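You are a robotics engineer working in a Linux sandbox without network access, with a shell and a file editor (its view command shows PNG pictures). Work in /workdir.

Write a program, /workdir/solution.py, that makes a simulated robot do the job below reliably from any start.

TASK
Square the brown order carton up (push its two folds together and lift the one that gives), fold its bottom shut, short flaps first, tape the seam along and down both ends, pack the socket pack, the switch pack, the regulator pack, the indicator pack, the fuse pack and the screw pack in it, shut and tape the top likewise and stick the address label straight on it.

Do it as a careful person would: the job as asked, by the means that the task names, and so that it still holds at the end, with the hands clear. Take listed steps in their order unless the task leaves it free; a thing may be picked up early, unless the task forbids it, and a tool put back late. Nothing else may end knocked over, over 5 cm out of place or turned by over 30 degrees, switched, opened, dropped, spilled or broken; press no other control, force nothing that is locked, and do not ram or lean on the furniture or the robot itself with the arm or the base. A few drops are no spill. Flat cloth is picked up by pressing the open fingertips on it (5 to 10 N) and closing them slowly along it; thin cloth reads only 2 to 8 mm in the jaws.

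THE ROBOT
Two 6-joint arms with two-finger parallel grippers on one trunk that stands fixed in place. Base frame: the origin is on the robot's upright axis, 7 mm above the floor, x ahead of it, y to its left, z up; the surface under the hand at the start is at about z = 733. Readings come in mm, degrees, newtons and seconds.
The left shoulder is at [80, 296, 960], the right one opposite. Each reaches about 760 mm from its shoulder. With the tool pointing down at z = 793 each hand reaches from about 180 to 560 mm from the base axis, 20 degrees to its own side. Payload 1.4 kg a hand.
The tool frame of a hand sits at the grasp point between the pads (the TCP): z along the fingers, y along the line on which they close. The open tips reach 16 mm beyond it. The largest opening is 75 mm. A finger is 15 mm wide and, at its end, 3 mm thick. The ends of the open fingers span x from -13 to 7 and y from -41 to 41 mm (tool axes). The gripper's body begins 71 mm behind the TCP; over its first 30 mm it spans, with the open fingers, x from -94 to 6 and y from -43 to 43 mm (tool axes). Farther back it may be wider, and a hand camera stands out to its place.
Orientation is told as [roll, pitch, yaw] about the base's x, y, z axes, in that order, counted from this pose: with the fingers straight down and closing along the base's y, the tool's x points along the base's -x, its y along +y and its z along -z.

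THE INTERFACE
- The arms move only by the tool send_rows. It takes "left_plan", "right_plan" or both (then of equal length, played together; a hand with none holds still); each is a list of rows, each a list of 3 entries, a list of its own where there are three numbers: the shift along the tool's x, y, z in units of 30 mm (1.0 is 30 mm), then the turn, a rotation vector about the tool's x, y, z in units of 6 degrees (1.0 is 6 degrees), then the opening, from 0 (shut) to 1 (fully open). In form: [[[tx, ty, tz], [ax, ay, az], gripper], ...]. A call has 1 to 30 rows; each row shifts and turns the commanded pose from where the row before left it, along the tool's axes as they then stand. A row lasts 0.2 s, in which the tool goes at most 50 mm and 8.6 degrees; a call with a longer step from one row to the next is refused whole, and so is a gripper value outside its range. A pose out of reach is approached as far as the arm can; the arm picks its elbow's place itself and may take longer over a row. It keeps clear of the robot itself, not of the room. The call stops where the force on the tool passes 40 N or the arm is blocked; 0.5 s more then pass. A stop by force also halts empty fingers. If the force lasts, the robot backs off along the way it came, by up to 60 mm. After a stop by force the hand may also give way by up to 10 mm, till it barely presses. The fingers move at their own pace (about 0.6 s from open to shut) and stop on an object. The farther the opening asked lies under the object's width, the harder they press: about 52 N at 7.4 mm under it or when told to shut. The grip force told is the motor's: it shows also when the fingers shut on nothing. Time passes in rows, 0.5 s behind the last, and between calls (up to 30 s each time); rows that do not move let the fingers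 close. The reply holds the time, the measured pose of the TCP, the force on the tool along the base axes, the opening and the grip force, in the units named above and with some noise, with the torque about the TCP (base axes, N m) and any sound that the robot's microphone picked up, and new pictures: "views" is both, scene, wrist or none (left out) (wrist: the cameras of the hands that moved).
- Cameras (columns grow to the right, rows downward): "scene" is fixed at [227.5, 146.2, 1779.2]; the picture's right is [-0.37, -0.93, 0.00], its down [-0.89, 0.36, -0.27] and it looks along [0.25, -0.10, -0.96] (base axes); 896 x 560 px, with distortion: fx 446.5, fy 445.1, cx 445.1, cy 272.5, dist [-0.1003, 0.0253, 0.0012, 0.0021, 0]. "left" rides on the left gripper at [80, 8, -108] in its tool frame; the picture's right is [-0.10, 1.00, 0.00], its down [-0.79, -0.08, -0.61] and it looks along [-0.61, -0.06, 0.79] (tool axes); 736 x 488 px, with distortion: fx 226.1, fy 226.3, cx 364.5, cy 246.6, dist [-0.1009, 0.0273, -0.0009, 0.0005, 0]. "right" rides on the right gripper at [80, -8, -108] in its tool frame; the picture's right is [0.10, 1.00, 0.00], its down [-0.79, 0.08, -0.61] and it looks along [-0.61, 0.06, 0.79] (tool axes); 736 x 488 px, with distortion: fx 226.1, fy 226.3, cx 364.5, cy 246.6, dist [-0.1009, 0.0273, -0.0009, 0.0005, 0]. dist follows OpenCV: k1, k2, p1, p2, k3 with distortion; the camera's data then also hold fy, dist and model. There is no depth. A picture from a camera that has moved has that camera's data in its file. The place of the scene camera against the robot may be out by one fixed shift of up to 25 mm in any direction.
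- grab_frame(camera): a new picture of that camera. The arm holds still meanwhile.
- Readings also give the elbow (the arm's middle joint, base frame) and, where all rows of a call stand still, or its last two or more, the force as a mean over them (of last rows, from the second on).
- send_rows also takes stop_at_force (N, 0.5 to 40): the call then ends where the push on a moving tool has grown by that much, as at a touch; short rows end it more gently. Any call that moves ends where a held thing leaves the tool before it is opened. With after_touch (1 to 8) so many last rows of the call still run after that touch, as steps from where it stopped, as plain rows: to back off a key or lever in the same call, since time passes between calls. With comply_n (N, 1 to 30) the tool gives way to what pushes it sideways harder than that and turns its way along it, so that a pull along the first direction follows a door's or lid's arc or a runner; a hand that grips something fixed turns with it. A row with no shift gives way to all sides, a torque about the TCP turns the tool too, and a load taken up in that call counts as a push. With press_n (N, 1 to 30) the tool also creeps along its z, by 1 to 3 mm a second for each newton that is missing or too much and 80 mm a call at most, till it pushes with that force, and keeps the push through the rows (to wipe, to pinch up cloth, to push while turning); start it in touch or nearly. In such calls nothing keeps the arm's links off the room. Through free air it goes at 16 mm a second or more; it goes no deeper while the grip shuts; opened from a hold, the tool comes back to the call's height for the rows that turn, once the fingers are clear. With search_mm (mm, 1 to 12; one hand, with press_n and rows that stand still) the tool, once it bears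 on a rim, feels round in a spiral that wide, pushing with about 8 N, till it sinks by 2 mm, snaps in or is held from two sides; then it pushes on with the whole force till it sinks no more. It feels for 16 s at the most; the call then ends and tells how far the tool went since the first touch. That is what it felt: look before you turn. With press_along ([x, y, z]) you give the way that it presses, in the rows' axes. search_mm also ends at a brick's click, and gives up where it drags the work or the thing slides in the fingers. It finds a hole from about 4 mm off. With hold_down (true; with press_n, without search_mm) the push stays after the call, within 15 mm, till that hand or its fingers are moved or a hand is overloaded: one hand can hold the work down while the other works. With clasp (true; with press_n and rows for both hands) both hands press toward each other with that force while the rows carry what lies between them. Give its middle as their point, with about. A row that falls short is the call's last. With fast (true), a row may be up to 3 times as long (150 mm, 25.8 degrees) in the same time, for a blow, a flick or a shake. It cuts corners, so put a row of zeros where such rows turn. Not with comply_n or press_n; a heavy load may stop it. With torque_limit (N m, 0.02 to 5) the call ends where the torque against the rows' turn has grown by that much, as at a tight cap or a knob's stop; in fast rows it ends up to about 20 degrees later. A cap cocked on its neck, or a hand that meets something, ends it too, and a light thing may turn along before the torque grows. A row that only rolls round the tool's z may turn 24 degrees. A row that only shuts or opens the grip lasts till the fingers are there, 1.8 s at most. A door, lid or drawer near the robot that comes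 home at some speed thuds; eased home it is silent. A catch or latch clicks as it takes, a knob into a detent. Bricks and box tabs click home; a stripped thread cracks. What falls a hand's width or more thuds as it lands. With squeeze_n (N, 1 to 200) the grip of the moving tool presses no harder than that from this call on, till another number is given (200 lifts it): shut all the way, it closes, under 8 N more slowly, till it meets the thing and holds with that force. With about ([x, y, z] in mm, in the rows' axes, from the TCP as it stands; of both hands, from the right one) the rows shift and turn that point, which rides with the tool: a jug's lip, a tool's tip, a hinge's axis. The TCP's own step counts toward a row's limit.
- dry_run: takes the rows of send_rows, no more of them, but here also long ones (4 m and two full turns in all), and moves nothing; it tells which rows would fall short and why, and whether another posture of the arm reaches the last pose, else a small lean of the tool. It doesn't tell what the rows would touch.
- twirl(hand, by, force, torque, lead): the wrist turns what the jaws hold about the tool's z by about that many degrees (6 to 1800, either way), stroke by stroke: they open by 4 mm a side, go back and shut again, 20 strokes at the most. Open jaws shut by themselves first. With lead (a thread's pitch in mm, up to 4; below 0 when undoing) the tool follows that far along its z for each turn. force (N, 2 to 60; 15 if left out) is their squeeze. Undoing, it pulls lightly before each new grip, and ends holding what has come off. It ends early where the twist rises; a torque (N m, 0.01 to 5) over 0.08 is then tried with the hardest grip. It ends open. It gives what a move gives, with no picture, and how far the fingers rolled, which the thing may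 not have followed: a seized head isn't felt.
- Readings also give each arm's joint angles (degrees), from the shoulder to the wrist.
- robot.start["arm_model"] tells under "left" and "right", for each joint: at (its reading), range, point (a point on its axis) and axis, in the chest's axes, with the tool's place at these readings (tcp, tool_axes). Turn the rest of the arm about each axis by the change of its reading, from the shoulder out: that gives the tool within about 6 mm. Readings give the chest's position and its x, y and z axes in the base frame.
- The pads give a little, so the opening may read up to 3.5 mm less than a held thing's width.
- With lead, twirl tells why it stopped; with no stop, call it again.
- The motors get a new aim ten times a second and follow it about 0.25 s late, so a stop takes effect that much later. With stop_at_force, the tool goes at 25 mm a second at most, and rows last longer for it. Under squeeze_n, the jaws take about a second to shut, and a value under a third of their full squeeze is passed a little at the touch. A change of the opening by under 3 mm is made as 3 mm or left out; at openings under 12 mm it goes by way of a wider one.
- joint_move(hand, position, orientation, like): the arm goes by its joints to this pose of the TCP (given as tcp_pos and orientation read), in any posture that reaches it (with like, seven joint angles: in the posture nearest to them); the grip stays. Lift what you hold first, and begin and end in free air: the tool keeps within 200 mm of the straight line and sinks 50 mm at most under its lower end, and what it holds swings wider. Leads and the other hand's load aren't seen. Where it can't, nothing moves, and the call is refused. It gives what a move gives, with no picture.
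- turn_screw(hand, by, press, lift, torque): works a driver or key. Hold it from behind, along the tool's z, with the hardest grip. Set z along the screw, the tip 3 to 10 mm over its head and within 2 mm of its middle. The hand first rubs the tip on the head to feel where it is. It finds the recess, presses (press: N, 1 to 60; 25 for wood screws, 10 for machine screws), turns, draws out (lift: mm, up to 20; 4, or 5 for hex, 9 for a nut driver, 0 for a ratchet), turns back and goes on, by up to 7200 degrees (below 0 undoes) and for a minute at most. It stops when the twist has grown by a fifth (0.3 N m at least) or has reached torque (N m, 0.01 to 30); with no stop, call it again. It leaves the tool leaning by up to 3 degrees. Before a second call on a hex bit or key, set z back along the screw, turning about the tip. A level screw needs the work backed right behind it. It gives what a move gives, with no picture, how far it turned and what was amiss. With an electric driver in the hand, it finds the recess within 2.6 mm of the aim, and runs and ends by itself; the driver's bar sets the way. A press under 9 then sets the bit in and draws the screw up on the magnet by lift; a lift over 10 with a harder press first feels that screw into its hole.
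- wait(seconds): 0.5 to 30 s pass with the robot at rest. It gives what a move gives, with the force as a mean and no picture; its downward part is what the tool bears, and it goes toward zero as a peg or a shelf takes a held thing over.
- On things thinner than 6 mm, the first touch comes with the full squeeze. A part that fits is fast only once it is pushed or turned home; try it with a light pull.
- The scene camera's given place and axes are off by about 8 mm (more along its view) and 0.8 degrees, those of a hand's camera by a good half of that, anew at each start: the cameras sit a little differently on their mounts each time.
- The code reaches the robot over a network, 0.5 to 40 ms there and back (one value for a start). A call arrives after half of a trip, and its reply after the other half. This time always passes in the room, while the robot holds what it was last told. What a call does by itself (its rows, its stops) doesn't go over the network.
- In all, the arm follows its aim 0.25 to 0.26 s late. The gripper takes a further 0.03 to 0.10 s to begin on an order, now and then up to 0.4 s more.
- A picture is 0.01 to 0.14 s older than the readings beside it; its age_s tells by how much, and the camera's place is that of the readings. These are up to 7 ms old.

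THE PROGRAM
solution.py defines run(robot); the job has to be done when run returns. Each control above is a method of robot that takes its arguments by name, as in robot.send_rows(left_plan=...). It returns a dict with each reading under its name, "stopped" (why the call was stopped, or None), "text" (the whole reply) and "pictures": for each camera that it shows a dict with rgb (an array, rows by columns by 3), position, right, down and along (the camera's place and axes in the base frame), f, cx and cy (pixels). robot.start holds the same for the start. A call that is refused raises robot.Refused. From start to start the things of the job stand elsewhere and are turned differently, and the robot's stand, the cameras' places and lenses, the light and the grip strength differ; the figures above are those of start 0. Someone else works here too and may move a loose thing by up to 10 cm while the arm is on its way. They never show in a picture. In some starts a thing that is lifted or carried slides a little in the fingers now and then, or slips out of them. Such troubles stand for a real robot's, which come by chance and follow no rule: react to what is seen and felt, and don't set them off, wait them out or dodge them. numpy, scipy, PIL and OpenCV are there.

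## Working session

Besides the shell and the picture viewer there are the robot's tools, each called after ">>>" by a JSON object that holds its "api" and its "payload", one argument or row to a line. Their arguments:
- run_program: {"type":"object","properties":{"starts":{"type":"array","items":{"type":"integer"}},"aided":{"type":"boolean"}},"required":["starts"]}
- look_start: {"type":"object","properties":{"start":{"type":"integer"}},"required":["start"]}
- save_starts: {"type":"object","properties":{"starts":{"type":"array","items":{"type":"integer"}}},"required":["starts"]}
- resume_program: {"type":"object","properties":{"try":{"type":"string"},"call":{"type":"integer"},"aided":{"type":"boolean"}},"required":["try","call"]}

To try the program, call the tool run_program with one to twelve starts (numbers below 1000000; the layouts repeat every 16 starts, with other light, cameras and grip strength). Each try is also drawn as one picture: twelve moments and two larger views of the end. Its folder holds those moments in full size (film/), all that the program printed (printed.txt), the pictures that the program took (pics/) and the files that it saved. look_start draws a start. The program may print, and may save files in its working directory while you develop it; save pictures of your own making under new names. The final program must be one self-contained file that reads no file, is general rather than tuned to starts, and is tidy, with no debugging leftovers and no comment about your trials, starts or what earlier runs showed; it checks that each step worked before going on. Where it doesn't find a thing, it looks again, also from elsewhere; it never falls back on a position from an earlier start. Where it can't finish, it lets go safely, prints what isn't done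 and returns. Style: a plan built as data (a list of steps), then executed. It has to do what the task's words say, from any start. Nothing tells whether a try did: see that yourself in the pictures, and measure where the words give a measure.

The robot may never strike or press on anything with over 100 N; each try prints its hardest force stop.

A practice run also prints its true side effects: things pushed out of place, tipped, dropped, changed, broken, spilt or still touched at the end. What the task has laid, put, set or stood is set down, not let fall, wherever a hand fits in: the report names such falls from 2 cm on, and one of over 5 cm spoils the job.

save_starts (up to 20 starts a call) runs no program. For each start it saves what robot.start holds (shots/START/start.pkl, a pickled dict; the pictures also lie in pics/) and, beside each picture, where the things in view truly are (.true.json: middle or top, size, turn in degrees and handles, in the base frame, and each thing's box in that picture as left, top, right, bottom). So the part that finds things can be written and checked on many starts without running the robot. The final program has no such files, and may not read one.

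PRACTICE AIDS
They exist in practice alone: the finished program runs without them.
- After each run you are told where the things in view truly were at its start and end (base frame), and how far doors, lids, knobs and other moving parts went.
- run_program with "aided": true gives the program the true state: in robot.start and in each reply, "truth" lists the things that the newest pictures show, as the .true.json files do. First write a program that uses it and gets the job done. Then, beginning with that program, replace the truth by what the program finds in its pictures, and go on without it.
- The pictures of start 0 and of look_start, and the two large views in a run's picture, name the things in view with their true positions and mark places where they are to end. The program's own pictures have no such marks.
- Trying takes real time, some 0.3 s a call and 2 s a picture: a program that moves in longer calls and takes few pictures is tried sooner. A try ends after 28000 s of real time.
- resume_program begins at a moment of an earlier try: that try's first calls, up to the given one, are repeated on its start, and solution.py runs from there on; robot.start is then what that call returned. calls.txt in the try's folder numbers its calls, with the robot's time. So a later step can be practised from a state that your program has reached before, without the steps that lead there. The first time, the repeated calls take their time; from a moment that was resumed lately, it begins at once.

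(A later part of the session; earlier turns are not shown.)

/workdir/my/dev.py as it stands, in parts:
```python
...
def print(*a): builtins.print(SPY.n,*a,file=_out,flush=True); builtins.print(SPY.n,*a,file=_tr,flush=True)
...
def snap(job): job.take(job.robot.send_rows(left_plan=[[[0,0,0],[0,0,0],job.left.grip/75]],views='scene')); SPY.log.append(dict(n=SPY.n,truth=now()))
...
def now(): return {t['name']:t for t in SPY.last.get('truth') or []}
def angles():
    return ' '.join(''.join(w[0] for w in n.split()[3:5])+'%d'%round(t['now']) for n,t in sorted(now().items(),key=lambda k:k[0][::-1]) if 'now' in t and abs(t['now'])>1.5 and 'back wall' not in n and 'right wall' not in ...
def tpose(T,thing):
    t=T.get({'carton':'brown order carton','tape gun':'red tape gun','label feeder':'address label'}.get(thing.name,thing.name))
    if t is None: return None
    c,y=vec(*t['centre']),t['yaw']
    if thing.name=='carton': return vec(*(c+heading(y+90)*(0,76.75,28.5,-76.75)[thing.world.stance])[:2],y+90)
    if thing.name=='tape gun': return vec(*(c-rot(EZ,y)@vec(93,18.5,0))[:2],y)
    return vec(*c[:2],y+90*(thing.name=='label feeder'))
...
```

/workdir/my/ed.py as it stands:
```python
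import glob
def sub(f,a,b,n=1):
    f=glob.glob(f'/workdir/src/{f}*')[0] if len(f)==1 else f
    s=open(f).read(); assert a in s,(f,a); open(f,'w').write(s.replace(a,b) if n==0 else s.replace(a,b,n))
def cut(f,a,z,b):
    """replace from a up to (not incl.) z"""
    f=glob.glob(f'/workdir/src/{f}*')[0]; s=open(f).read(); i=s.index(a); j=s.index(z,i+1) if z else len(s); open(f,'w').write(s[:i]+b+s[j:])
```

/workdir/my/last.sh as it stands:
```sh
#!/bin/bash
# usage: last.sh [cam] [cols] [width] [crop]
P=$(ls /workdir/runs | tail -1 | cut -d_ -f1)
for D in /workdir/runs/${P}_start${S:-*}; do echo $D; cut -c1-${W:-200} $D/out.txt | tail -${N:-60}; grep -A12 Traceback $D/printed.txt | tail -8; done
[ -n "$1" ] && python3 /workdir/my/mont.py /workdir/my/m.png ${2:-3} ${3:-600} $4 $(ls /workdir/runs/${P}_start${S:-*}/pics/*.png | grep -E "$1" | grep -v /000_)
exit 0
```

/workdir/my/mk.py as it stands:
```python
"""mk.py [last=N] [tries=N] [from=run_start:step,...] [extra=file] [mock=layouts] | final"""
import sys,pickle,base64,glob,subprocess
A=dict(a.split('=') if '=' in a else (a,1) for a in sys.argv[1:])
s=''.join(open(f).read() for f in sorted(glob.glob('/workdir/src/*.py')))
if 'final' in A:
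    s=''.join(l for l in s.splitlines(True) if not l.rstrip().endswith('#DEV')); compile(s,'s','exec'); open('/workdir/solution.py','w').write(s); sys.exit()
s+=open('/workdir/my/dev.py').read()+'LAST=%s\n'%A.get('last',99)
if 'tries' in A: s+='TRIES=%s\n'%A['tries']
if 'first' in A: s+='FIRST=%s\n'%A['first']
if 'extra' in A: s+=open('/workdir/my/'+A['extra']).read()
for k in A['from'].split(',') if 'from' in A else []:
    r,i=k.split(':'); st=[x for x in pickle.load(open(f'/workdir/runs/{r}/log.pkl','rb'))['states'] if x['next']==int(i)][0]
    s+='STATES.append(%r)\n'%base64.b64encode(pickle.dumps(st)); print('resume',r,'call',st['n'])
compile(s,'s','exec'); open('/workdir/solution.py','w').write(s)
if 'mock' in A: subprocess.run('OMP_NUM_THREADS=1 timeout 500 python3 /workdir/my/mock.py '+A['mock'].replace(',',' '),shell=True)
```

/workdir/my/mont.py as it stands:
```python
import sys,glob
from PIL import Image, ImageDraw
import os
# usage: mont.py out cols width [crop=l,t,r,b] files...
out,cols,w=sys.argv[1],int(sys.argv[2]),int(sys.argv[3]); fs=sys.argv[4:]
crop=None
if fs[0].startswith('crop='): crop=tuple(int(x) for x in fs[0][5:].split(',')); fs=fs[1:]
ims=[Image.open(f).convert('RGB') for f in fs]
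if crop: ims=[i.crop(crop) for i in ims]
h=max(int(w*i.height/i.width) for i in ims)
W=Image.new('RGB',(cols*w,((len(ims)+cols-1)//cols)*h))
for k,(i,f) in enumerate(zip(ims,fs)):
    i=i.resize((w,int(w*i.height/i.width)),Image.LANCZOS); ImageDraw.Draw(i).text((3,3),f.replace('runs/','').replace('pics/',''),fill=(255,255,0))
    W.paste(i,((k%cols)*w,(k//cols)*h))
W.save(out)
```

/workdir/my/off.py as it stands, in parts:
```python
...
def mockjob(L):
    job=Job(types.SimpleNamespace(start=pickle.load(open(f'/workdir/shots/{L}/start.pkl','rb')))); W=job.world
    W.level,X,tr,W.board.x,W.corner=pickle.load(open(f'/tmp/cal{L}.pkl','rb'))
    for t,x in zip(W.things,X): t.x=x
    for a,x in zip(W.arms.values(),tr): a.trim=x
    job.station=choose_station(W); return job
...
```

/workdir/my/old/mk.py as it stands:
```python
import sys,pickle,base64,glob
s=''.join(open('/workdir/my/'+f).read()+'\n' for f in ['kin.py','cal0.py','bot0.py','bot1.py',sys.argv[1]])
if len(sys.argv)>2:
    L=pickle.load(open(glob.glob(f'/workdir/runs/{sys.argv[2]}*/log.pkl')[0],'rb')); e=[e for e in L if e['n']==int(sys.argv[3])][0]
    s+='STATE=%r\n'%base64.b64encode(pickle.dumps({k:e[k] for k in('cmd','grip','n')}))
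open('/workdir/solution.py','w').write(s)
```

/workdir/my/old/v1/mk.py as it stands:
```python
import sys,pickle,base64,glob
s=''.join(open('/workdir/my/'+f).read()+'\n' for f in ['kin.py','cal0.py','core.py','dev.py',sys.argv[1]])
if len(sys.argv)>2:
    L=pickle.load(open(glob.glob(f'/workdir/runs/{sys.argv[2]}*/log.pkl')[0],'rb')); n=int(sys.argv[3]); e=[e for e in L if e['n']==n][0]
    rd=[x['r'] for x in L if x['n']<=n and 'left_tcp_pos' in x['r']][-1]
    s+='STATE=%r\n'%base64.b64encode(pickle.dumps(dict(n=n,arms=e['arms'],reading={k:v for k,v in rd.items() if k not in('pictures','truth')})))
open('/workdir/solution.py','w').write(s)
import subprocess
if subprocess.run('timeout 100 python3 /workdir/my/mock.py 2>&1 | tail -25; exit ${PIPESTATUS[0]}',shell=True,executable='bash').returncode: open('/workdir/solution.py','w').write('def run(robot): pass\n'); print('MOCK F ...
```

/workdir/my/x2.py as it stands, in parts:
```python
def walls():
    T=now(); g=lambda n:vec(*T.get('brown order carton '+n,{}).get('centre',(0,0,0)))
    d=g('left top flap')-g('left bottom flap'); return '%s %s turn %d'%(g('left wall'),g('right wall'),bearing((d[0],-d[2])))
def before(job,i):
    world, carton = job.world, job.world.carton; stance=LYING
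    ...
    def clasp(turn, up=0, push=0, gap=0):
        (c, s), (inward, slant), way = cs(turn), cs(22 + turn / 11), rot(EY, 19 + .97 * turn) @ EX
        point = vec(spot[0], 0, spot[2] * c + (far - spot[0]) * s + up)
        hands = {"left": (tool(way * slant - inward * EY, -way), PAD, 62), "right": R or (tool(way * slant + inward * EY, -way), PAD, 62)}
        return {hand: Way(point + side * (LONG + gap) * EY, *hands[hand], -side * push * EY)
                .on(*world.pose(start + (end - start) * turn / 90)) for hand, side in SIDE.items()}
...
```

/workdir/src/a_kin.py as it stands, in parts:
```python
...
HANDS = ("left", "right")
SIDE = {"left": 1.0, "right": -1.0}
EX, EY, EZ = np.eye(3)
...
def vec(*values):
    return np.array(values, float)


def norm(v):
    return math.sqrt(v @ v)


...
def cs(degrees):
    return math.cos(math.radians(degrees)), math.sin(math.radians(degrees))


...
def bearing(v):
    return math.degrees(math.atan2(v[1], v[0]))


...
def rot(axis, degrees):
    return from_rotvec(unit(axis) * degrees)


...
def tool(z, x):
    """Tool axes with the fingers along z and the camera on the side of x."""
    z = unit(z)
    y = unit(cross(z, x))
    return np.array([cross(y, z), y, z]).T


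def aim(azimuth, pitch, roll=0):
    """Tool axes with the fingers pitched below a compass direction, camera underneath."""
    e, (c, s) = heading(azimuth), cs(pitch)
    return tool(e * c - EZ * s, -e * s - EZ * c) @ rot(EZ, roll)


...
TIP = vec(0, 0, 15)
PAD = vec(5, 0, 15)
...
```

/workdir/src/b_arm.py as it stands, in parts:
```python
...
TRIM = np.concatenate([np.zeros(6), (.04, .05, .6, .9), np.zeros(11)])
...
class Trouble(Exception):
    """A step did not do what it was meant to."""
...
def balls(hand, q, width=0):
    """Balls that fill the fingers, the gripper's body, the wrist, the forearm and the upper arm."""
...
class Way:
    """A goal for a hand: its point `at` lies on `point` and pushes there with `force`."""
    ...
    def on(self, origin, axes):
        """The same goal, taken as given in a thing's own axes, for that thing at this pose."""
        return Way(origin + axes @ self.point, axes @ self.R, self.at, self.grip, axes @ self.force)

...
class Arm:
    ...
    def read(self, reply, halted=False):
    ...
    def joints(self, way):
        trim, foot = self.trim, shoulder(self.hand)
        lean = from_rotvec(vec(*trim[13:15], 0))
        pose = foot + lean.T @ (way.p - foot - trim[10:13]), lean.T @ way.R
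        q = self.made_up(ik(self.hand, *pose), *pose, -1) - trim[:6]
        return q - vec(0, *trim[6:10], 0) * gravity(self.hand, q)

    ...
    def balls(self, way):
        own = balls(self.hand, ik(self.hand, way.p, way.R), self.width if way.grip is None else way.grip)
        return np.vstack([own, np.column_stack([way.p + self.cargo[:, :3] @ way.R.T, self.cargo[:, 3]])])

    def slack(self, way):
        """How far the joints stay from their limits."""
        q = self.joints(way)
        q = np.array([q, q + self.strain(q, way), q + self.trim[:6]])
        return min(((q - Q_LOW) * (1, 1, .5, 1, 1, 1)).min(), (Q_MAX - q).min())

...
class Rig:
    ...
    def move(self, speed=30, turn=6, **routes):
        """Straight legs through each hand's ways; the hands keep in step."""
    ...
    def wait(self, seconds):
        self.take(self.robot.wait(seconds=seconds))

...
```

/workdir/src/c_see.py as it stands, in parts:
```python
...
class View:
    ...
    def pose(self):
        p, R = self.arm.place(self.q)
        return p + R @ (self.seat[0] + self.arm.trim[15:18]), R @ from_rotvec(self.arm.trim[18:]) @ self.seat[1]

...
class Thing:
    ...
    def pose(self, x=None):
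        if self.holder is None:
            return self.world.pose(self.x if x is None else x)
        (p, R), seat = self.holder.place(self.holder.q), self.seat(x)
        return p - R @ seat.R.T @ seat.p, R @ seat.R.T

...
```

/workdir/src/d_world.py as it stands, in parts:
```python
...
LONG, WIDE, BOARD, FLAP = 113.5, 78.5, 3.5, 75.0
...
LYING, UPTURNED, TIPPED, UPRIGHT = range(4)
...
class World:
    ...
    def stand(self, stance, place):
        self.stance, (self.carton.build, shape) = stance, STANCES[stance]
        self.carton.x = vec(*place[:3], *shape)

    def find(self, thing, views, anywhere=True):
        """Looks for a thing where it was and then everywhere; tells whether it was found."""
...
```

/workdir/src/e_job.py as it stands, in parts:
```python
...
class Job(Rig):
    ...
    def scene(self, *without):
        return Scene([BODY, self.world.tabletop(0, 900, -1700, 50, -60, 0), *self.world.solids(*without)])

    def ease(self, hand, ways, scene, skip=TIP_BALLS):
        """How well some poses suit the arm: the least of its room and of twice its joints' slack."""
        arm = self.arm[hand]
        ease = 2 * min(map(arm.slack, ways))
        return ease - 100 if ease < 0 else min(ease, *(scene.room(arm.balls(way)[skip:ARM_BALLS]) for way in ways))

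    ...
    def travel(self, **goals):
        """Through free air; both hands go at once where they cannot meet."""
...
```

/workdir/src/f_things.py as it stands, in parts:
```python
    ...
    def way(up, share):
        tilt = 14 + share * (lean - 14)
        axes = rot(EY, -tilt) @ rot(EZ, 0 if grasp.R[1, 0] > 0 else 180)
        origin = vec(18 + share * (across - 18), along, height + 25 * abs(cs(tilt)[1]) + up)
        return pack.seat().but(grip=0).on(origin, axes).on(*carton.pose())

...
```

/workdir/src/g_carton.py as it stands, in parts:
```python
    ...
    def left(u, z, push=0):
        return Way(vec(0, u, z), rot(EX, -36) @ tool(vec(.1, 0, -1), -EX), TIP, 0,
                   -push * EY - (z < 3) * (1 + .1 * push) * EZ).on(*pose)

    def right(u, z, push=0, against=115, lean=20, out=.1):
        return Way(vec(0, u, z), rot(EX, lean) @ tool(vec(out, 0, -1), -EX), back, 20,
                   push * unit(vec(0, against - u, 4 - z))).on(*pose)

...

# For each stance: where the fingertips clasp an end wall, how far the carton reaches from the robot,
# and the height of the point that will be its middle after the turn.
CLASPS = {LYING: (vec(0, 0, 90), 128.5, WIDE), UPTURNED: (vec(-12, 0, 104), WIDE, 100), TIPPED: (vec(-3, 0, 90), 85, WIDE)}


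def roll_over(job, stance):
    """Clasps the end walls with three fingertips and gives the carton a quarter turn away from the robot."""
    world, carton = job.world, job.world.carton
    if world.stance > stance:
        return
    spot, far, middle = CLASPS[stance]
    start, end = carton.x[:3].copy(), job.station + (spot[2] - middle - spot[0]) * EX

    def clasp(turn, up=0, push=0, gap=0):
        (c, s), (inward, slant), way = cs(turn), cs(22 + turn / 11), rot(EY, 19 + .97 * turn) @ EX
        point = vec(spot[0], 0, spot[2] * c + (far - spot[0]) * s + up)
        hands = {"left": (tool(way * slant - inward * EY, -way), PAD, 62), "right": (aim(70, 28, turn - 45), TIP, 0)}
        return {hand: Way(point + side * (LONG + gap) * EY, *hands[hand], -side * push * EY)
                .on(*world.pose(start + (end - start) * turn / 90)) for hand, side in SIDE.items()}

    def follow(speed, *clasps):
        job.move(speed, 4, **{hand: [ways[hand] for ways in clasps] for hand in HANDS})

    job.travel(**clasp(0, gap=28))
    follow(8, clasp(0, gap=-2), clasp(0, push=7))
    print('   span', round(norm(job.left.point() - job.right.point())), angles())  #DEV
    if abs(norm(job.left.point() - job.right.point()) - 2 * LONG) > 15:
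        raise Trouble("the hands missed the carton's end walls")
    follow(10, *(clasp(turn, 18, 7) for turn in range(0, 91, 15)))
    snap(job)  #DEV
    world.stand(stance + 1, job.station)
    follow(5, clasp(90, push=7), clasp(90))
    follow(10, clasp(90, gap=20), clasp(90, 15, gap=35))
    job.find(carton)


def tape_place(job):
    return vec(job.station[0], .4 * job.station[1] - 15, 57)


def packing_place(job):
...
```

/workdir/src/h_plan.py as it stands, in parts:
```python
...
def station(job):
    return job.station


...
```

View /workdir/start0/pics/000_scene.png

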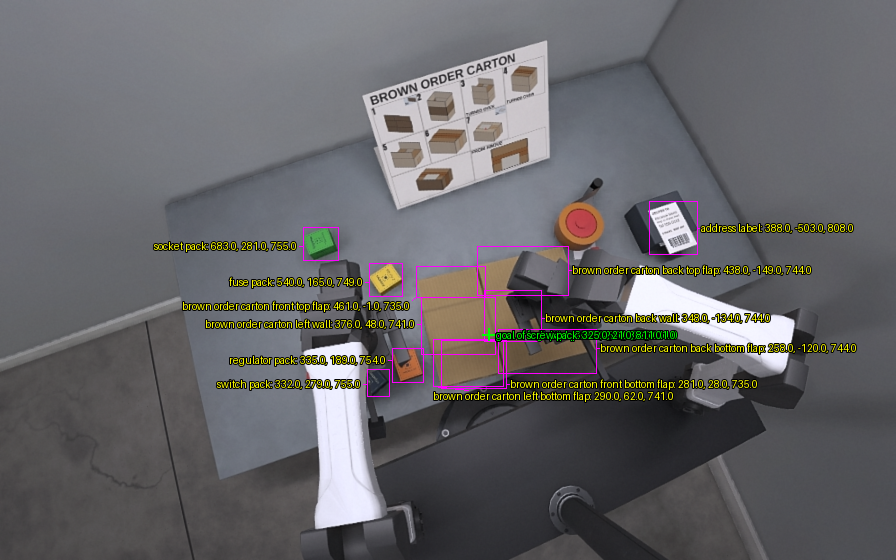

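```bash
cd /workdir/my; python3 - <<'E'
from ed import *
sub('g','''cs(turn), cs(22 + turn / 11), rot(EY, 19 + .97 * turn) @ EX''','''cs(turn), cs(12), rot(EY, 10 + turn) @ EX''')
sub('g','''        hands = {"left": (tool(way * slant - inward * EY, -way), PAD, 62), "right": (aim(70, 28, turn - 45), TIP, 0)}
        return {hand: Way(point + side * (LONG + gap) * EY, *hands[hand], -side * push * EY)
                .on(*world.pose(start + (end - start) * turn / 90)) for hand, side in SIDE.items()}
''','''        return {hand: Way(point + side * (LONG + gap) * EY, tool(way * slant - side * inward * EY, -way), PAD, 52,
                          -side * push * EY).on(*world.pose(start + (end - start) * turn / 90))
                for hand, side in SIDE.items()}
''')
sub('g','with three fingertips','with four fingertips')
E
N=40 python3 mk.py last=14 mock=13,9,5,10
```

```text
--- layout 13
1   park [393 -371 252]
4   draw fuse pack [706 102 -73]
6   !route right 1 (0, 4, 3, 1) [61, 3] [425 -107 835]
6   !limit left [-9 54 118 -35 3 56] [425 176 835]
6   !near r20-label feeder -10
13   !near r20-label feeder -14
13   !near r20-label feeder -31
14   !near r20-label feeder -17
14   !near r20-label feeder -34
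end == end t552 real 5
--- layout 9
1   park [327 -630 201]
6   !limit left [-9 54 119 -34 2 46] [425 176 826]
13   !limit left [-0 58 128 -89 11 88] [413 122 840]
14   !limit left [-0 62 124 -89 11 88] [422 122 826]
end == end t587 real 6
--- layout 5
1   park [376 -300 276]
1   !route right 1 (0, 3, 1) [46, 1] [379 -326 840]
6   !limit left [-14 61 93 55 -0 -19] [425 201 838]
6   !limit left [-12 54 102 28 -1 4] [425 193 838]
6   !limit left [-8 50 122 -42 2 60] [425 173 847]
11   !near l5-carton -2
11   !route right 4 (0, 2, 5, 1) [33, 1] [379 -327 839]
13   !limit left [-11 48 123 -30 0 50] [413 176 852]
13   !limit left [-9 50 126 -49 2 63] [413 169 852]
13   !near r20-label feeder -13
13   !near r20-label feeder -29 r14-tape gun -3
14   !route right 0 (0, 3, 1) [60, 2] [422 -107 838]
14   !near r19-label feeder 2
14   !limit left [-10 52 120 -35 0 53] [422 176 838]
14   !limit left [-9 54 123 -52 2 65] [422 169 838]
14   !near r20-label feeder 2
14   !near r20-label feeder -16
14   !near r20-label feeder -31
end == end t545 real 5
--- layout 10
1   park [371 -552 81]
6   !route right 4 (0, 7, 1) [61, 3] [425 -107 826]
6   !limit left [-9 56 118 -38 3 55] [425 176 826]
13   !near r19-tape gun -5 r20-tape gun -4
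14   !route right 4 (0, 7, 1) [67, 3] [422 -132 826]
14   !near r19-tape gun -7 r20-tape gun 2
14   !near r16-tape gun 0
end == end t615 real 6
```

```bash
cd /workdir/my; cat > x3.py <<'E'
def wz():
    T=now(); return vec(*[T['brown order carton '+n]['centre'][2] for n in('left wall','right wall')])
def before(job,i):
    world, carton = job.world, job.world.carton
    def clasp(beta,t,up=0,push=0,gap=0):
        (inward, slant), way = cs(beta), rot(EY, t) @ EX
        return {hand: Way(vec(0,side*(LONG+gap),90+up), tool(way*slant-side*inward*EY,-way),PAD,56, -side * push * EY).on(*carton.pose()) for hand, side in SIDE.items()}
    def follow(speed, *clasps):
        job.move(speed, 5, **{hand: [ways[hand] for ways in clasps] for hand in HANDS})
    job.travel(**clasp(22,20, gap=28))
    for beta,ts in ((22,(20,45,70,100)),(26,(100,70,45,20)),(32,(20,45,70,100)),(18,(100,70,45,20))):
        out=[]
        for t in ts:
            follow(12,clasp(beta,t,gap=10)); z=wz()
            follow(8,clasp(beta,t,gap=-2),clasp(beta,t,0,7),clasp(beta,t,15,7)); job.wait(1); out.append((t,*(wz()-z).round()))
            follow(8,clasp(beta,t,0,7),clasp(beta,t),clasp(beta,t,gap=10))
        print(beta,np.array(out).tolist(),angles())
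    raise SystemExit
E
python3 mk.py from=065_start9:6 extra=x3.py
```

```text
resume 065_start9 call 137
```

>>> {"api": "resume_program", "payload": {
  "try": "065_start9",
  "call": 137,
  "aided": true
}}

```text
start 9: the program ran to its end; ended at 412 s after 65 calls; force stops 0; side effects: none; picture: runs/071_start9/film.png
truly, at the start (base frame, mm): brown order carton middle [393.0, 2.0, 735.0], turned -93.0 degrees; socket pack middle [305.0, 208.0, 755.0], turned -88.0 degrees; brown order carton inside top [346.0, 5.0, 811.0], turned -93.0 degrees; switch pack middle [317.0, 401.0, 755.0], turned 124.0 degrees; regulator pack middle [598.0, 79.0, 754.0], turned 57.0 degrees; indicator pack middle [490.0, 281.0, 747.0], turned 145.0 degrees; fuse pack middle [420.0, 174.0, 749.0], turned -61.0 degrees; screw pack middle [608.0, 161.0, 748.0], turned -24.0 degrees; address label middle [438.0, -506.0, 808.0], turned -93.0 degrees; brown order carton left bottom flap middle [308.0, 42.0, 741.0], turned to 0.0 degrees (shut 90.0, open 0.0); brown order carton left wall middle [395.0, 37.0, 741.0], turned to 2.0 degrees (shut 90.0, open 0.0); brown order carton back bottom flap middle [293.0, -142.0, 744.0], turned to 0.0 degrees (shut 90.0, open 0.0); brown order carton front bottom flap middle [302.0, 7.0, 735.0], turned to 0.0 degrees (shut 90.0, open 0.0); brown order carton left top flap middle [482.0, 32.0, 741.0], turned to 0.0 degrees (shut 90.0, open 0.0); brown order carton back wall middle [384.0, -148.0, 744.0], turned to 178.0 degrees (shut 90.0, open 0.0); brown order carton front top flap middle [484.0, -3.0, 735.0], turned to 0.0 degrees (shut 90.0, open 0.0)
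truly, at the end (base frame, mm): brown order carton middle [445.0, 27.0, 735.0], turned -87.0 degrees; socket pack middle [526.0, 375.0, 755.0], turned -166.0 degrees; switch pack middle [317.0, 401.0, 755.0], turned 124.0 degrees; regulator pack middle [471.0, 421.0, 754.0], turned 29.0 degrees; indicator pack middle [580.0, 303.0, 747.0], turned 90.0 degrees; fuse pack middle [514.0, 530.0, 749.0], turned 27.0 degrees; screw pack middle [420.0, 537.0, 748.0], turned 34.0 degrees; address label middle [438.0, -506.0, 808.0], turned -93.0 degrees; brown order carton left wall middle [439.0, 139.0, 812.0], turned to 89.8 degrees (shut 90.0, open 0.0); brown order carton right wall middle [451.0, -85.0, 812.0], turned to 89.8 degrees (shut 90.0, open 0.0); brown order carton right bottom flap middle [364.0, -89.0, 811.0], turned to -0.0 degrees (shut 90.0, open 0.0); brown order carton left bottom flap middle [352.0, 134.0, 812.0], turned to -0.0 degrees (shut 90.0, open 0.0); brown order carton left top flap middle [527.0, 143.0, 812.0], turned to -0.0 degrees (shut 90.0, open 0.0); brown order carton right top flap middle [538.0, -80.0, 811.0], turned to -0.0 degrees (shut 90.0, open 0.0); brown order carton back wall middle [445.0, 27.0, 888.0], turned to 90.2 degrees (shut 90.0, open 0.0); brown order carton back bottom flap middle [354.0, 22.0, 888.0], turned to 0.0 degrees (shut 90.0, open 0.0)
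truly, parts that move: brown order carton left bottom flap turns from 90 (shut) to 0 (open) degrees: 0 at the start, 0 to 0 on the way, -0 at the end; brown order carton left wall turns from 90 (shut) to 0 (open) degrees: 2 at the start, 2 to 91.5 on the way, 89.8 at the end; brown order carton back bottom flap turns from 90 (shut) to 0 (open) degrees: 0 at the start, 0 to 0 on the way, 0 at the end; brown order carton front bottom flap turns from 90 (shut) to 0 (open) degrees: 0 at the start, 0 to 0 on the way, 0 at the end; brown order carton left top flap turns from 90 (shut) to 0 (open) degrees: 0 at the start, 0 to 0 on the way, -0 at the end; brown order carton back wall turns from 90 (shut) to 0 (open) degrees: 178 at the start, 88.5 to 178 on the way, 90.2 at the end; brown order carton front top flap turns from 90 (shut) to 0 (open) degrees: 0 at the start, 0 to 0 on the way, 0 at the end; brown order carton right bottom flap turns from 90 (shut) to 0 (open) degrees: -0 at the start, -0 to -0 on the way, -0 at the end
```

```bash
cd /workdir/my; ./last.sh
```

```text
/workdir/runs/071_start9
137 resumed 0.0 [array([0, 0, 0]), array([0, -0, -0])]
137 == 6 stand the carton bottom up t293 real 0
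154 22 [[20.0, 11.0, 11.0], [45.0, 11.0, 10.0], [70.0, 0.0, 0.0], [100.0, 0.0, 0.0]] lw89
170 26 [[100.0, 0.0, 0.0], [70.0, 0.0, 0.0], [45.0, 0.0, 0.0], [20.0, 10.0, 13.0]] lw89
171   !limit left [-2 52 145 -90 32 88] [425 134 828]
173   !limit left [-3 52 144 -90 31 87] [425 136 828]
186 32 [[20.0, 16.0, 8.0], [45.0, 0.0, 0.0], [70.0, 0.0, 0.0], [100.0, 0.0, 0.0]] lw87
202 18 [[100.0, 0.0, -1.0], [70.0, 12.0, 14.0], [45.0, 11.0, 11.0], [20.0, 10.0, 12.0]] lw90
202 == end t411 real 98
```

```bash
cd /workdir/my; cat off.py | head -60; cat > s1.py <<'E'
from off import *
import pickle
J={L:mockjob(L) for L in range(16)}
print({L:j.station[:2].round().tolist() for L,j in J.items()})
def ways(job,stance,t0,b0,b1):
    spot, far, middle = CLASPS[stance]
    start, end = job.station, job.station + (spot[2] - middle - spot[0]) * EX
    def clasp(turn, up=0, push=0, gap=0):
        (c, s), (inward, slant), way = cs(turn), cs(b0+(b1-b0)*turn/90), rot(EY, t0+turn) @ EX
        point = vec(spot[0], 0, spot[2] * c + (far - spot[0]) * s + up)
        return {hand: Way(point + side * (LONG + gap) * EY, tool(way * slant - side * inward * EY, -way), PAD, 56,-side * push * EY).on(*job.world.pose(start + (end - start) * turn / 90)) for hand, side in SIDE.items()}
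    return [clasp(0,gap=28),clasp(0,push=7),*[clasp(t,18,7) for t in(22,45,67)],clasp(90,push=7),clasp(90,gap=20)]
job=J[13]
for a in job.arm.values(): a.trim=TRIM.copy()
res=[]
for t0,b0,b1 in itertools.product((-60,-50,-40,-30,-20,-10,0),(16,20,24,28),(13,15,17,20,24)):
    sl=99;low=999;pitch=0;wl=999
    for st in((425,10),(425,70),(460,10),(460,70)):
        job.station=vec(*st,0)
        for stance in CLASPS:
            for W in ways(job,stance,t0,b0,b1):
                for h,w in W.items():
                    a=job.arm[h]; sl=min(sl,a.slack(w)); B=a.balls(w); z=B[:,2]-B[:,3]-job.world.level; low=min(low,z.min()); wl=min(wl,z[19:].min()); pitch=max(pitch,-w.R[2,2])
    if pitch<.26: res.append((t0,b0,b1,round(sl),round(low),round(wl),round(math.degrees(math.asin(pitch)))))
for r in res: print(r,end=' ')
E
OMP_NUM_THREADS=1 timeout 550 python3 s1.py
```

```text
"""offline loader"""
import pickle,glob,sys,time,os
sys.path.insert(0,'/workdir/my'); os.makedirs('/tmp/off',exist_ok=True); os.chdir('/tmp/off')
for f in sorted(glob.glob('/workdir/src/*.py'))+['/workdir/my/dev.py']: exec(compile(open(f).read(),f,'exec'))
from builtins import print
SPY=types.SimpleNamespace(n=0,last={})
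def rundir(r): return glob.glob(f'/workdir/runs/{r}')[0]
def log(r): return pickle.load(open(rundir(r)+'/log.pkl','rb'))
def shot(r,n):
    """job, views of the pictures taken at call n"""
    S=log(r)['shots']; k=[e['n'] for e in S].index(n); e=S[k]; job=loads(e['job']); SPY.last={'truth':list(e['truth'].values())}
    ids=sorted({os.path.basename(f).split('_')[0] for f in glob.glob(rundir(r)+'/pics/*.png')},key=int)[-len(S):]
    V=[View(dict(p,rgb=cv2.imread(f'{rundir(r)}/pics/{ids[k]}_{h}.png')[...,::-1].copy()),job.arm[h],job.other(h)) for h,p in e['pictures'].items()]
    return job,job.world.balance(V) if job.world.grey else V
def load(s):
    L=pickle.load(open(glob.glob(f'/workdir/runs/{"059" if s<8 else "060"}_start{s}/log.pkl')[0],'rb')); T={t['name']:t for e in L for t in e['r'].get('truth',[])}
    A={h:Arm(h,L[0]['r']) for h in HANDS}; V=[]
    for e in L:
        if 'left' not in e['r'].get('pictures',{}): continue
        for h,a in A.items(): a.sent=e['arms'][h]['sent']; a.read(e['r'])
        for h,o in zip(HANDS,HANDS[::-1]): V.append(View(e['r']['pictures'][h],A[h],A[o]))
    return A,V,T
def draw(v,W,things=None,k=1,rad=3):
    i=cv2.resize(v.rgb,None,fx=k,fy=k,interpolation=cv2.INTER_CUBIC); eye=v.pose()[0]
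    for t in things or W.things:
        for c,sd in t.parts():
            C=sd.reshape(-1,3)
            for a,b in outline(sd,eye):
                P=(v.project(np.linspace(C[a],C[b],8))+.5)*k-.5; P=P[abs(P).max(1)<3000]
                if len(P)>1: cv2.polylines(i,[(P*16).astype(np.int32)],False,(0,255,255),1,cv2.LINE_AA,4)
        if rad:
            for r in edges(v,t,W.things,rad)[0][2]: cv2.circle(i,tuple(((r[:2]/r[2]*v.focus+v.middle+.5)*k).astype(int).tolist()),2,(255,0,255),-1)
    return i
def show(ims,cols=2):
    ims=list(ims); ims+=[0*ims[0]]*(-len(ims)%cols); cv2.imwrite('/workdir/my/m.png',np.vstack([np.hstack(ims[i:i+cols]) for i in range(0,len(ims),cols)])[...,::-1])
def mockjob(L):
    job=Job(types.SimpleNamespace(start=pickle.load(open(f'/workdir/shots/{L}/start.pkl','rb')))); W=job.world
    W.level,X,tr,W.board.x,W.corner=pickle.load(open(f'/tmp/cal{L}.pkl','rb'))
    for t,x in zip(W.things,X): t.x=x
    for a,x in zip(W.arms.values(),tr): a.trim=x
    job.station=choose_station(W); return job
def freefit(v,W):
    p0,R0=v.pose(); best=(-1,)
    things=[t for t in W.things if not t.holder]; C=[t.corners() for t in things]
    for s in ((0,0,0),(12,0,0),(12,0,-12),(0,0,-12),(22,0,-5)):
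        x=vec(*s,0,0,0)
        for rad in (14,9,6,4,3):
            v.pose=lambda x=x:(p0+x[:3],from_rotvec(x[3:])@R0)
            M=[edges(v,t,W.things,rad)[0] for t in things]
            x,r=solve(lambda x:np.concatenate([misses((p0+x[:3],from_rotvec(x[3:])@R0),c,m) for c,m in zip(C,M)]),x,vec(15,15,15,3,3,3),max(.8,rad/5),3,np.zeros(6))
        best=max(best,(np.exp(-r*r/2).sum(),list(x)))
    x=vec(*best[1]); v.pose=lambda:(p0+x[:3],from_rotvec(x[3:])@R0); tcp=v.arm.place(v.q)[0]
    return round(best[0]),x,x[:3]+(from_rotvec(x[3:])-np.eye(3))@(tcp-p0)
def plot(x,Y,title='',w=420,h=250):
    im=np.full((h,w,3),255,np.uint8); Y=np.array(Y).reshape(len(x),-1); lo,hi=min(Y.min(),0),max(Y.max(),0); x0,x1=min(x),max(x)
    X=lambda v:int(35+(v-x0)/(x1-x0+1e-9)*(w-45)); Z=lambda v:int(h-20-(v-lo)/(hi-lo+1e-9)*(h-40))
    def ticks(a,b): st=min(s for s in (.1,.2,.5,1,2,5,10,20,50,100,200,500) if (b-a)/s<8); return np.arange(math.ceil(a/st)*st,b+1e-9,st)
    for t in ticks(lo,hi): cv2.line(im,(35,Z(t)),(w,Z(t)),(215,215,215) if t else (120,120,120)); cv2.putText(im,'%g'%round(t,1),(2,Z(t)+4),0,.4,(0,0,0))
    for t in ticks(x0,x1): cv2.line(im,(X(t),15),(X(t),h-15),(215,215,215)); cv2.putText(im,'%g'%round(t,1),(X(t)-10,h-3),0,.4,(0,0,0))
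    for y,c in zip(Y.T,((255,0,0),(0,160,0),(0,0,255),(200,150,0))):
{0: [425.0, 10.0], 1: [425.0, 10.0], 2: [425.0, 10.0], 3: [425.0, 10.0], 4: [425.0, 11.0], 5: [425.0, 35.0], 6: [425.0, 10.0], 7: [425.0, 26.0], 8: [425.0, 10.0], 9: [425.0, 10.0], 10: [425.0, 10.0], 11: [458.0, 10.0], 12: [425.0, 10.0], 13: [425.0, 10.0], 14: [425.0, 10.0], 15: [425.0, 40.0]}
(-60, 16, 13, -91, -28, -28, 6) (-60, 16, 15, -91, -28, -28, 7) (-60, 16, 17, -91, -28, -28, 8) (-60, 16, 20, -91, -28, -28, 10) (-60, 16, 24, -91, -28, -28, 12) (-60, 20, 13, -92, -40, -40, 6) (-60, 20, 15, -92, -40, -40, 7) (-60, 20, 17, -92, -40, -40, 8) (-60, 20, 20, -92, -40, -40, 10) (-60, 20, 24, -92, -40, -40, 12) (-60, 24, 13, -92, -51, -51, 6) (-60, 24, 15, -92, -51, -51, 7) (-60, 24, 17, -92, -51, -51, 8) (-60, 24, 20, -92, -51, -51, 10) (-60, 24, 24, -92, -51, -51, 12) (-60, 28, 13, -91, -62, -62, 6) (-60, 28, 15, -91, -62, -62, 7) (-60, 28, 17, -91, -62, -62, 8) (-60, 28, 20, -91, -62, -62, 10) (-60, 28, 24, -91, -62, -62, 12) (-50, 16, 13, -91, -28, -28, 8) (-50, 16, 15, -91, -28, -28, 10) (-50, 16, 17, -91, -28, -28, 11) (-50, 16, 20, -91, -28, -28, 13) (-50, 20, 13, -92, -38, -38, 8) (-50, 20, 15, -92, -38, -38, 10) (-50, 20, 17, -92, -38, -38, 11) (-50, 20, 20, -92, -38, -38, 13) (-50, 24, 13, -91, -48, -48, 8) (-50, 24, 15, -91, -48, -48, 10) (-50, 24, 17, -91, -48, -48, 11) (-50, 24, 20, -91, -48, -48, 13) (-50, 28, 13, -88, -57, -57, 8) (-50, 28, 15, -88, -57, -57, 10) (-50, 28, 17, -88, -57, -57, 11) (-50, 28, 20, -88, -57, -57, 13) (-40, 16, 13, -89, -27, -27, 10) (-40, 16, 15, -89, -27, -27, 11) (-40, 16, 17, -89, -27, -27, 13) (-40, 20, 13, -90, -36, -36, 10) (-40, 20, 15, -90, -36, -36, 11) (-40, 20, 17, -90, -36, -36, 13) (-40, 24, 13, -85, -43, -43, 10) (-40, 24, 15, -85, -43, -43, 11) (-40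, 24, 17, -85, -43, -43, 13) (-40, 28, 13, -81, -49, -49, 10) (-40, 28, 15, -81, -49, -49, 11) (-40, 28, 17, -81, -49, -49, 13) (-30, 16, 13, -92, -27, -27, 11) (-30, 16, 15, -92, -27, -27, 13) (-30, 16, 17, -92, -27, -27, 15) (-30, 20, 13, -84, -33, -33, 11) (-30, 20, 15, -84, -33, -33, 13) (-30, 20, 17, -84, -33, -33, 15) (-30, 24, 13, -76, -35, -35, 11) (-30, 24, 15, -76, -35, -35, 13) (-30, 24, 17, -76, -35, -35, 15) (-30, 28, 13, -72, -36, -36, 11) (-30, 28, 15, -72, -36, -36, 13) (-30, 28, 17, -72, -36, -36, 15) (-20, 16, 13, -91, -27, -27, 12) (-20, 16, 15, -91, -27, -27, 14) (-20, 20, 13, -74, -25, -25, 12) (-20, 20, 15, -74, -25, -25, 14) (-20, 24, 13, -64, -19, -19, 12) (-20, 24, 15, -64, -19, -19, 14) (-20, 28, 13, -60, -16, -16, 12) (-20, 28, 15, -60, -16, -16, 14) (-10, 16, 13, -87, -26, -26, 13) (-10, 16, 15, -87, -26, -26, 15) (-10, 20, 13, -55, -4, -4, 13) (-10, 20, 15, -55, -4, -4, 15) (-10, 24, 13, -44, 4, 7, 13) (-10, 24, 15, -44, 7, 7, 15) (-10, 28, 13, -41, 4, 7, 14) (0, 16, 13, -12, 3, 3, 13) (0, 16, 15, -9, 13, 13, 15) (0, 20, 13, -12, 3, 3, 14) (0, 20, 15, -12, 13, 13, 15) (0, 24, 13, -15, 3, 3, 15) 
```

```bash
cd /workdir/my; python3 - <<'E'
s=open('s1.py').read()
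s=s.replace("def ways(job,stance,t0,b0,b1)","def ways(job,stance,t0,b0,b1,f)").replace("cs(b0+(b1-b0)*turn/90)","cs(min(b0,b1/cs(t0+turn)[1]))").replace("EY, -way)","EY, f*way)")
s=s.replace("for t0,b0,b1 in itertools.product((-60,-50,-40,-30,-20,-10,0),(16,20,24,28),(13,15,17,20,24))","for f,t0,b0,b1 in itertools.product((1,-1),(5,15,25,35,45),(18,24,30),(13,))").replace("t0,b0,b1):\n                for h","t0,b0,b1,f):\n                for h").replace("res.append((t0,b0,b1,","res.append((f,t0,b0,").replace("print({L","0 and print({L")
open('s1.py','w').write(s)
E
OMP_NUM_THREADS=1 timeout 550 python3 s1.py
```

```text
(1, 5, 18, -27, 26, 60, 13) (1, 5, 24, -31, 26, 62, 13) (1, 5, 30, -35, 26, 63, 13) (1, 15, 18, -21, 28, 84, 13) (1, 15, 24, -16, 28, 89, 13) (1, 15, 30, -19, 28, 93, 13) (1, 25, 18, -26, 33, 91, 13) (1, 25, 24, -24, 33, 91, 13) (1, 25, 30, -24, 33, 91, 13) (1, 35, 18, -37, 40, 84, 13) (1, 35, 24, -37, 40, 84, 13) (1, 35, 30, -37, 40, 84, 13) (1, 45, 18, -49, 48, 74, 13) (1, 45, 24, -48, 49, 75, 13) (1, 45, 30, -48, 49, 75, 13) (-1, 5, 18, -14, 1, 1, 13) (-1, 5, 24, -14, 1, 1, 13) (-1, 5, 30, -14, 1, 1, 13) (-1, 15, 18, -16, 0, 0, 13) (-1, 15, 24, -16, 0, 0, 13) (-1, 15, 30, -16, 0, 0, 13) (-1, 25, 18, -17, 0, 0, 13) (-1, 25, 24, -17, 0, 0, 13) (-1, 25, 30, -17, 0, 0, 13) (-1, 35, 18, -16, 2, 3, 13) (-1, 35, 24, -16, 2, 3, 13) (-1, 35, 30, -16, 2, 3, 13) (-1, 45, 18, -22, 5, 5, 13) (-1, 45, 24, -22, 6, 6, 13) (-1, 45, 30, -22, 6, 6, 13) 
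```

```bash
cd /workdir/my; python3 - <<'E'
s=open('s1.py').read()
s=s[:s.index('res=[]')].replace('range(16)','(13,)')
s+='''
for f,t0,b0,st in((1,15,24,(425,10)),(1,15,24,(425,45)),(-1,15,24,(425,10))):
    job.station=vec(*st,0); print(f,t0,b0,st)
    for stance in (0,1):
        for W in ways(job,stance,t0,b0,13,f): print(*[(job.arm[h].joints(w)) for h,w in W.items()],*[round((B[:,2]-B[:,3])[19:].min()-job.world.level) for h,w in W.items() for B in [job.arm[h].balls(w)]])
'''
open('s2.py','w').write(s)
E
OMP_NUM_THREADS=1 timeout 550 python3 s2.py
```

```text
1 15 24 (425, 10)
[1 49 154 -99 24 -90] [5 49 154 -102 29 -87] 90 90
[7 50 153 -102 31 -86] [11 50 153 -103 35 -85] 90 90
[5 14 148 -43 26 -83] [9 15 148 -48 29 -79] 186 186
[2 13 129 -0 16 -82] [6 13 131 -11 18 -74] 211 211
[2 23 111 31 13 -83] [5 21 115 16 14 -70] 208 209
[2 40 93 54 13 -83] [5 37 98 40 12 -70] 173 184
[-1 43 88 68 13 -95] [2 40 93 54 13 -83] 160 173
[1 44 158 -99 25 -90] [5 45 158 -101 29 -87] 104 104
[7 46 157 -102 31 -86] [12 46 157 -103 36 -85] 104 104
[6 13 151 -45 26 -82] [10 14 151 -50 30 -78] 185 185
[3 14 133 -5 16 -82] [6 14 135 -16 19 -73] 206 206
[2 25 116 23 13 -82] [5 23 120 9 14 -70] 199 199
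[2 44 97 47 13 -83] [5 41 102 32 12 -70] 135 146
[-1 47 92 60 13 -95] [2 44 97 47 13 -83] 122 135
1 15 24 (425, 45)
[-7 46 154 -89 17 -96] [13 50 152 -103 37 -84] 90 90
[-1 48 154 -98 23 -91] [19 50 150 -103 42 -83] 90 90
[-2 12 146 -30 20 -93] [16 17 147 -53 36 -73] 186 186
[-4 16 121 25 13 -104] [12 14 132 -24 23 -63] 210 211
[-4 28 101 58 13 -107] [10 20 119 -3 17 -54] 206 209
[-3 46 85 77 14 -103] [9 35 105 16 14 -50] 153 184
[-6 49 81 87 16 -112] [7 36 101 29 13 -61] 145 184
[-8 41 158 -88 16 -97] [14 46 156 -103 37 -84] 104 104
[-1 44 158 -97 23 -91] [20 46 154 -103 43 -83] 104 104
[-2 11 149 -30 20 -93] [17 16 150 -55 36 -73] 185 185
[-4 17 125 21 13 -104] [12 16 136 -29 23 -62] 206 206
[-4 30 106 52 13 -107] [11 23 124 -11 18 -54] 187 199
[-3 49 89 69 14 -103] [10 39 109 7 14 -49] 114 146
[-6 52 85 80 16 -112] [7 40 105 21 13 -61] 106 146
-1 15 24 (425, 10)
[-6 53 132 -76 18 85] [-3 54 132 -80 21 88] 66 66
[-2 54 132 -81 22 89] [2 55 132 -84 26 91] 66 66
[-2 35 129 -36 20 87] [2 35 130 -42 23 92] 131 131
[-2 35 116 3 14 84] [1 35 120 -10 15 94] 141 141
[-2 40 107 32 12 82] [1 38 112 16 13 96] 132 134
[-2 52 98 52 14 83] [1 49 103 37 13 96] 66 79
[-5 55 93 64 15 72] [-2 52 98 52 14 83] 56 66
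[-7 49 136 -76 18 84] [-3 50 136 -80 21 88] 80 80
[-2 50 136 -82 22 89] [2 51 136 -84 26 91] 80 80
[-2 34 132 -37 20 87] [2 35 133 -44 23 93] 130 130
[-2 37 119 -1 14 84] [1 37 123 -14 15 94] 124 124
[-2 44 110 25 12 82] [1 42 115 9 13 96] 102 104
[-2 57 99 45 14 83] [1 55 104 30 13 96] 28 41
[-5 60 94 58 15 72] [-2 57 99 45 14 83] 18 28
```

```bash
cd /workdir/my; cat > s1.py <<'E'
from off import *
def ways(job,hand,stance,spot,t0,f,pitch=13.5):
    _, far, middle = CLASPS[stance]; side=SIDE[hand]
    start, end = job.station, job.station + (spot[1] - middle - spot[0]) * EX
    def clasp(turn, up=0, push=0, gap=0):
        (c, s), way = cs(turn), rot(EY, t0+turn) @ EX
        slant=min(.45,cs(pitch)[1]/-way[2]); inward=math.sqrt(1-slant**2)
        point = vec(spot[0], side*(LONG+gap), spot[1] * c + (far - spot[0]) * s + up)
        return Way(point, rot(EZ,side*gap/6)@tool(way * slant - side * inward * EY, f*way), PAD, 56,-side * push * EY).on(*job.world.pose(start + (end - start) * turn / 90))
    return [clasp(0,gap=28),clasp(0,push=7),*[clasp(t,18,7) for t in(45,75)],clasp(90,push=7),clasp(90,gap=20)]
J={L:mockjob(L) for L in (0,2,4,5,7,9,11,13,15)}
for stance,spots in ((0,[(0,90),(15,110),(-15,110)]),(1,[(-12,104),(0,130),(-20,130),(-45,130)]),(2,[(-3,90),(5,110),(20,110)])):
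  for spot in spots:
    print(stance,spot)
    for hand in HANDS:
      for f in (1,-1):
        o=[]
        for L,job in J.items():
            W=job.world; sc=job.scene(W.carton,W.gun,*W.packs)
            e,t=max((job.ease(hand,ways(job,hand,stance,spot,t0,f),sc),t0) for t0 in range(15,80,7)); o.append('%d@%d'%(e+100*(e<-100),t))
        print('   ',hand[0],f,*o)
E
OMP_NUM_THREADS=1 timeout 550 python3 s1.py
```

```text
0 (0, 90)
    l 1 12@36 10@29 12@36 6@29 9@29 10@36 12@29 11@29 4@29
    l -1 18@22 18@22 19@29 14@29 16@22 17@29 18@22 19@22 19@29
    r 1 13@36 10@29 8@36 10@29 13@36 7@29 13@29 14@36 -2@29
    r -1 18@29 -2@22 0@22 9@22 6@43 15@29 17@29 2@15 1@29
0 (15, 110)
    l 1 13@29 10@29 14@29 7@22 9@29 10@29 12@22 11@29 8@22
    l -1 18@22 18@22 19@22 14@15 17@15 18@22 18@22 19@22 19@29
    r 1 13@29 9@29 8@29 11@22 13@36 7@29 13@29 14@29 8@29
    r -1 19@36 -7@15 -9@15 3@15 0@15 15@36 18@36 -10@15 -2@22
0 (-15, 110)
    l 1 11@29 10@29 14@29 -2@22 0@29 4@29 5@22 11@29 -4@22
    l -1 18@22 18@22 19@22 14@29 16@22 17@29 18@22 19@22 19@22
    r 1 13@29 9@29 8@29 10@29 13@36 7@29 13@29 14@29 7@29
    r -1 19@36 12@22 14@22 15@36 17@29 15@29 18@36 13@22 7@36
1 (-12, 104)
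    l 1 13@36 10@36 15@36 6@29 9@29 11@36 12@29 12@36 13@29
    l -1 8@50 8@43 11@50 8@43 8@43 9@50 8@43 8@43 8@43
    r 1 13@36 10@29 8@29 10@43 13@36 7@29 13@29 14@29 5@29
    r -1 8@43 -15@50 -16@50 -15@15 11@50 8@43 8@43 -25@43 -18@22
1 (0, 130)
    l 1 13@36 10@36 15@36 7@22 9@29 11@36 12@29 12@36 14@22
    l -1 -3@43 -3@43 0@50 -3@43 -3@43 -3@43 -3@43 -3@43 -3@43
    r 1 13@29 9@29 8@29 11@22 13@36 7@22 13@29 14@29 8@29
    r -1 -3@43 -14@43 -30@43 -26@15 -8@50 -3@43 -3@43 -37@43 -29@22
1 (-20, 130)
    l 1 13@29 10@29 14@29 7@22 9@29 10@29 12@29 11@29 10@22
    l -1 13@43 13@36 16@43 13@15 13@15 13@43 13@15 13@36 13@15
    r 1 13@29 9@29 8@29 10@29 13@36 7@29 13@29 14@29 8@29
    r -1 13@36 -12@15 -23@15 -11@15 -10@43 13@36 13@15 -24@15 -12@22
1 (-45, 130)
    l 1 11@29 8@29 5@29 2@22 7@29 7@29 7@29 11@29 1@22
    l -1 18@22 18@22 19@22 14@29 16@22 17@29 18@22 19@22 19@22
    r 1 13@29 9@29 8@29 10@29 13@36 7@29 13@29 14@29 8@43
    r -1 19@36 1@15 -5@22 6@22 1@22 15@36 18@36 -6@22 4@29
2 (-3, 90)
    l 1 13@36 10@36 15@36 6@29 9@29 11@36 12@29 12@36 13@29
    l -1 6@50 5@43 6@50 5@43 5@43 6@50 5@43 5@43 5@43
    r 1 13@36 10@29 8@43 10@43 13@36 7@29 13@29 14@36 0@29
    r -1 5@43 -14@50 -14@50 -18@15 5@43 5@43 5@43 -33@43 -21@22
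2 (5, 110)
    l 1 13@36 10@36 15@36 6@29 9@29 11@36 12@29 12@36 10@29
    l -1 -2@43 -2@43 1@50 -2@43 -2@43 -2@43 -4@15 -2@43 -2@43
    r 1 13@29 9@29 8@29 10@29 13@36 7@29 13@29 14@29 8@29
    r -1 -2@43 -14@43 -32@43 -25@15 -9@50 -2@43 -2@43 -39@43 -28@22
2 (20, 110)
    l 1 13@36 10@36 15@36 7@22 9@29 11@36 12@29 12@36 13@29
    l -1 -17@43 -17@43 -12@50 -17@43 -17@43 -12@50 -17@43 -17@43 -17@43
    r 1 13@29 9@29 8@29 10@29 13@36 7@22 13@29 13@29 8@29
    r -1 -17@43 -17@43 -32@43 -39@15 -12@50 -17@43 -17@43 -39@43 -41@15
```

```bash
cd /workdir/my; python3 - <<'E'
from ed import *
cut('g','# For each stance: where','def tape_place','''# For each stance: where the fingertips clasp an end wall, how far the carton reaches from the robot,
# and the height of the point that will be its middle after the turn.
CLASPS = {LYING: (vec(12, 0, 108), 128.5, WIDE), UPTURNED: (vec(0, 0, 128), WIDE, 100), TIPPED: (vec(22, 0, 108), 85, WIDE)}


def roll_over(job, stance):
    """Clasps the end walls with four fingertips and gives the carton a quarter turn away from the robot.
    The fingers stay nearly level all the way: steeper ones slide on the card."""
    world, carton = job.world, job.world.carton
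    if world.stance > stance:
        return
    spot, far, middle = CLASPS[stance]
    start, end = carton.x[:3].copy(), job.station + (spot[2] - middle - spot[0]) * EX

    def clasp(turn, up=0, push=0, gap=0):
        (c, s), way = cs(turn), rot(EY, 29 + turn) @ EX
        point, slant = vec(spot[0], 0, spot[2] * c + (far - spot[0]) * s + up), min(.45, -.23 / way[2])
        return {hand: Way(point + side * (LONG + gap) * EY,
                          rot(EZ, side * gap / 6) @ tool(way * slant - side * math.sqrt(1 - slant ** 2) * EY, way),
                          TIP - 4 * EX, 56, -side * push * EY).on(*world.pose(start + (end - start) * turn / 90))
                for hand, side in SIDE.items()}

    def follow(speed, *clasps):
        job.move(speed, 4, **{hand: [ways[hand] for ways in clasps] for hand in HANDS})

    job.travel(**clasp(0, gap=28))
    follow(8, clasp(0, gap=-2), clasp(0, push=7))
    print('   span', round(norm(job.left.point() - job.right.point())), angles())  #DEV
    if abs(norm(job.left.point() - job.right.point()) - 2 * LONG) > 15:
        raise Trouble("the hands missed the carton's end walls")
    follow(10, *(clasp(turn, 18, 7) for turn in range(0, 91, 15)))
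    snap(job)  #DEV
    print('   turned', *[a.point() - a.goal.point for a in job.arm.values()], walls())  #DEV
    world.stand(stance + 1, job.station)
    follow(5, clasp(90, push=7), clasp(90))
    follow(10, clasp(90, gap=20), clasp(90, 15, gap=35))
    job.find(carton)


''')
s=open('dev.py').read()
s=s.replace("def tpose(","""def walls():
    T=now(); g=lambda n:vec(*T.get('brown order carton '+n,{}).get('centre',(0,0,0)))
    d=g('left top flap')-g('left wall'); return '%s %s turn %d'%(g('left wall'),g('right wall'),bearing((d[0],-d[2])))
def tpose(""")
open('dev.py','w').write(s)
E
N=40 python3 mk.py last=14 mock=13,9,5; python3 mk.py last=10 tries=1 from=065_start9:6,065_start13:6,065_start5:6
```

```text
--- layout 13
1   park [393 -371 252]
4   draw fuse pack [706 102 -73]
end == end t536 real 5
--- layout 9
1   park [327 -630 201]
end == end t577 real 5
--- layout 5
1   park [376 -300 276]
1   !route right 1 (0, 3, 1) [46, 1] [379 -326 840]
11   !near l5-carton -2
11   !route right 4 (0, 2, 5, 1) [33, 1] [379 -327 839]
end == end t542 real 5
resume 065_start9 call 137
resume 065_start13 call 109
resume 065_start5 call 128
```

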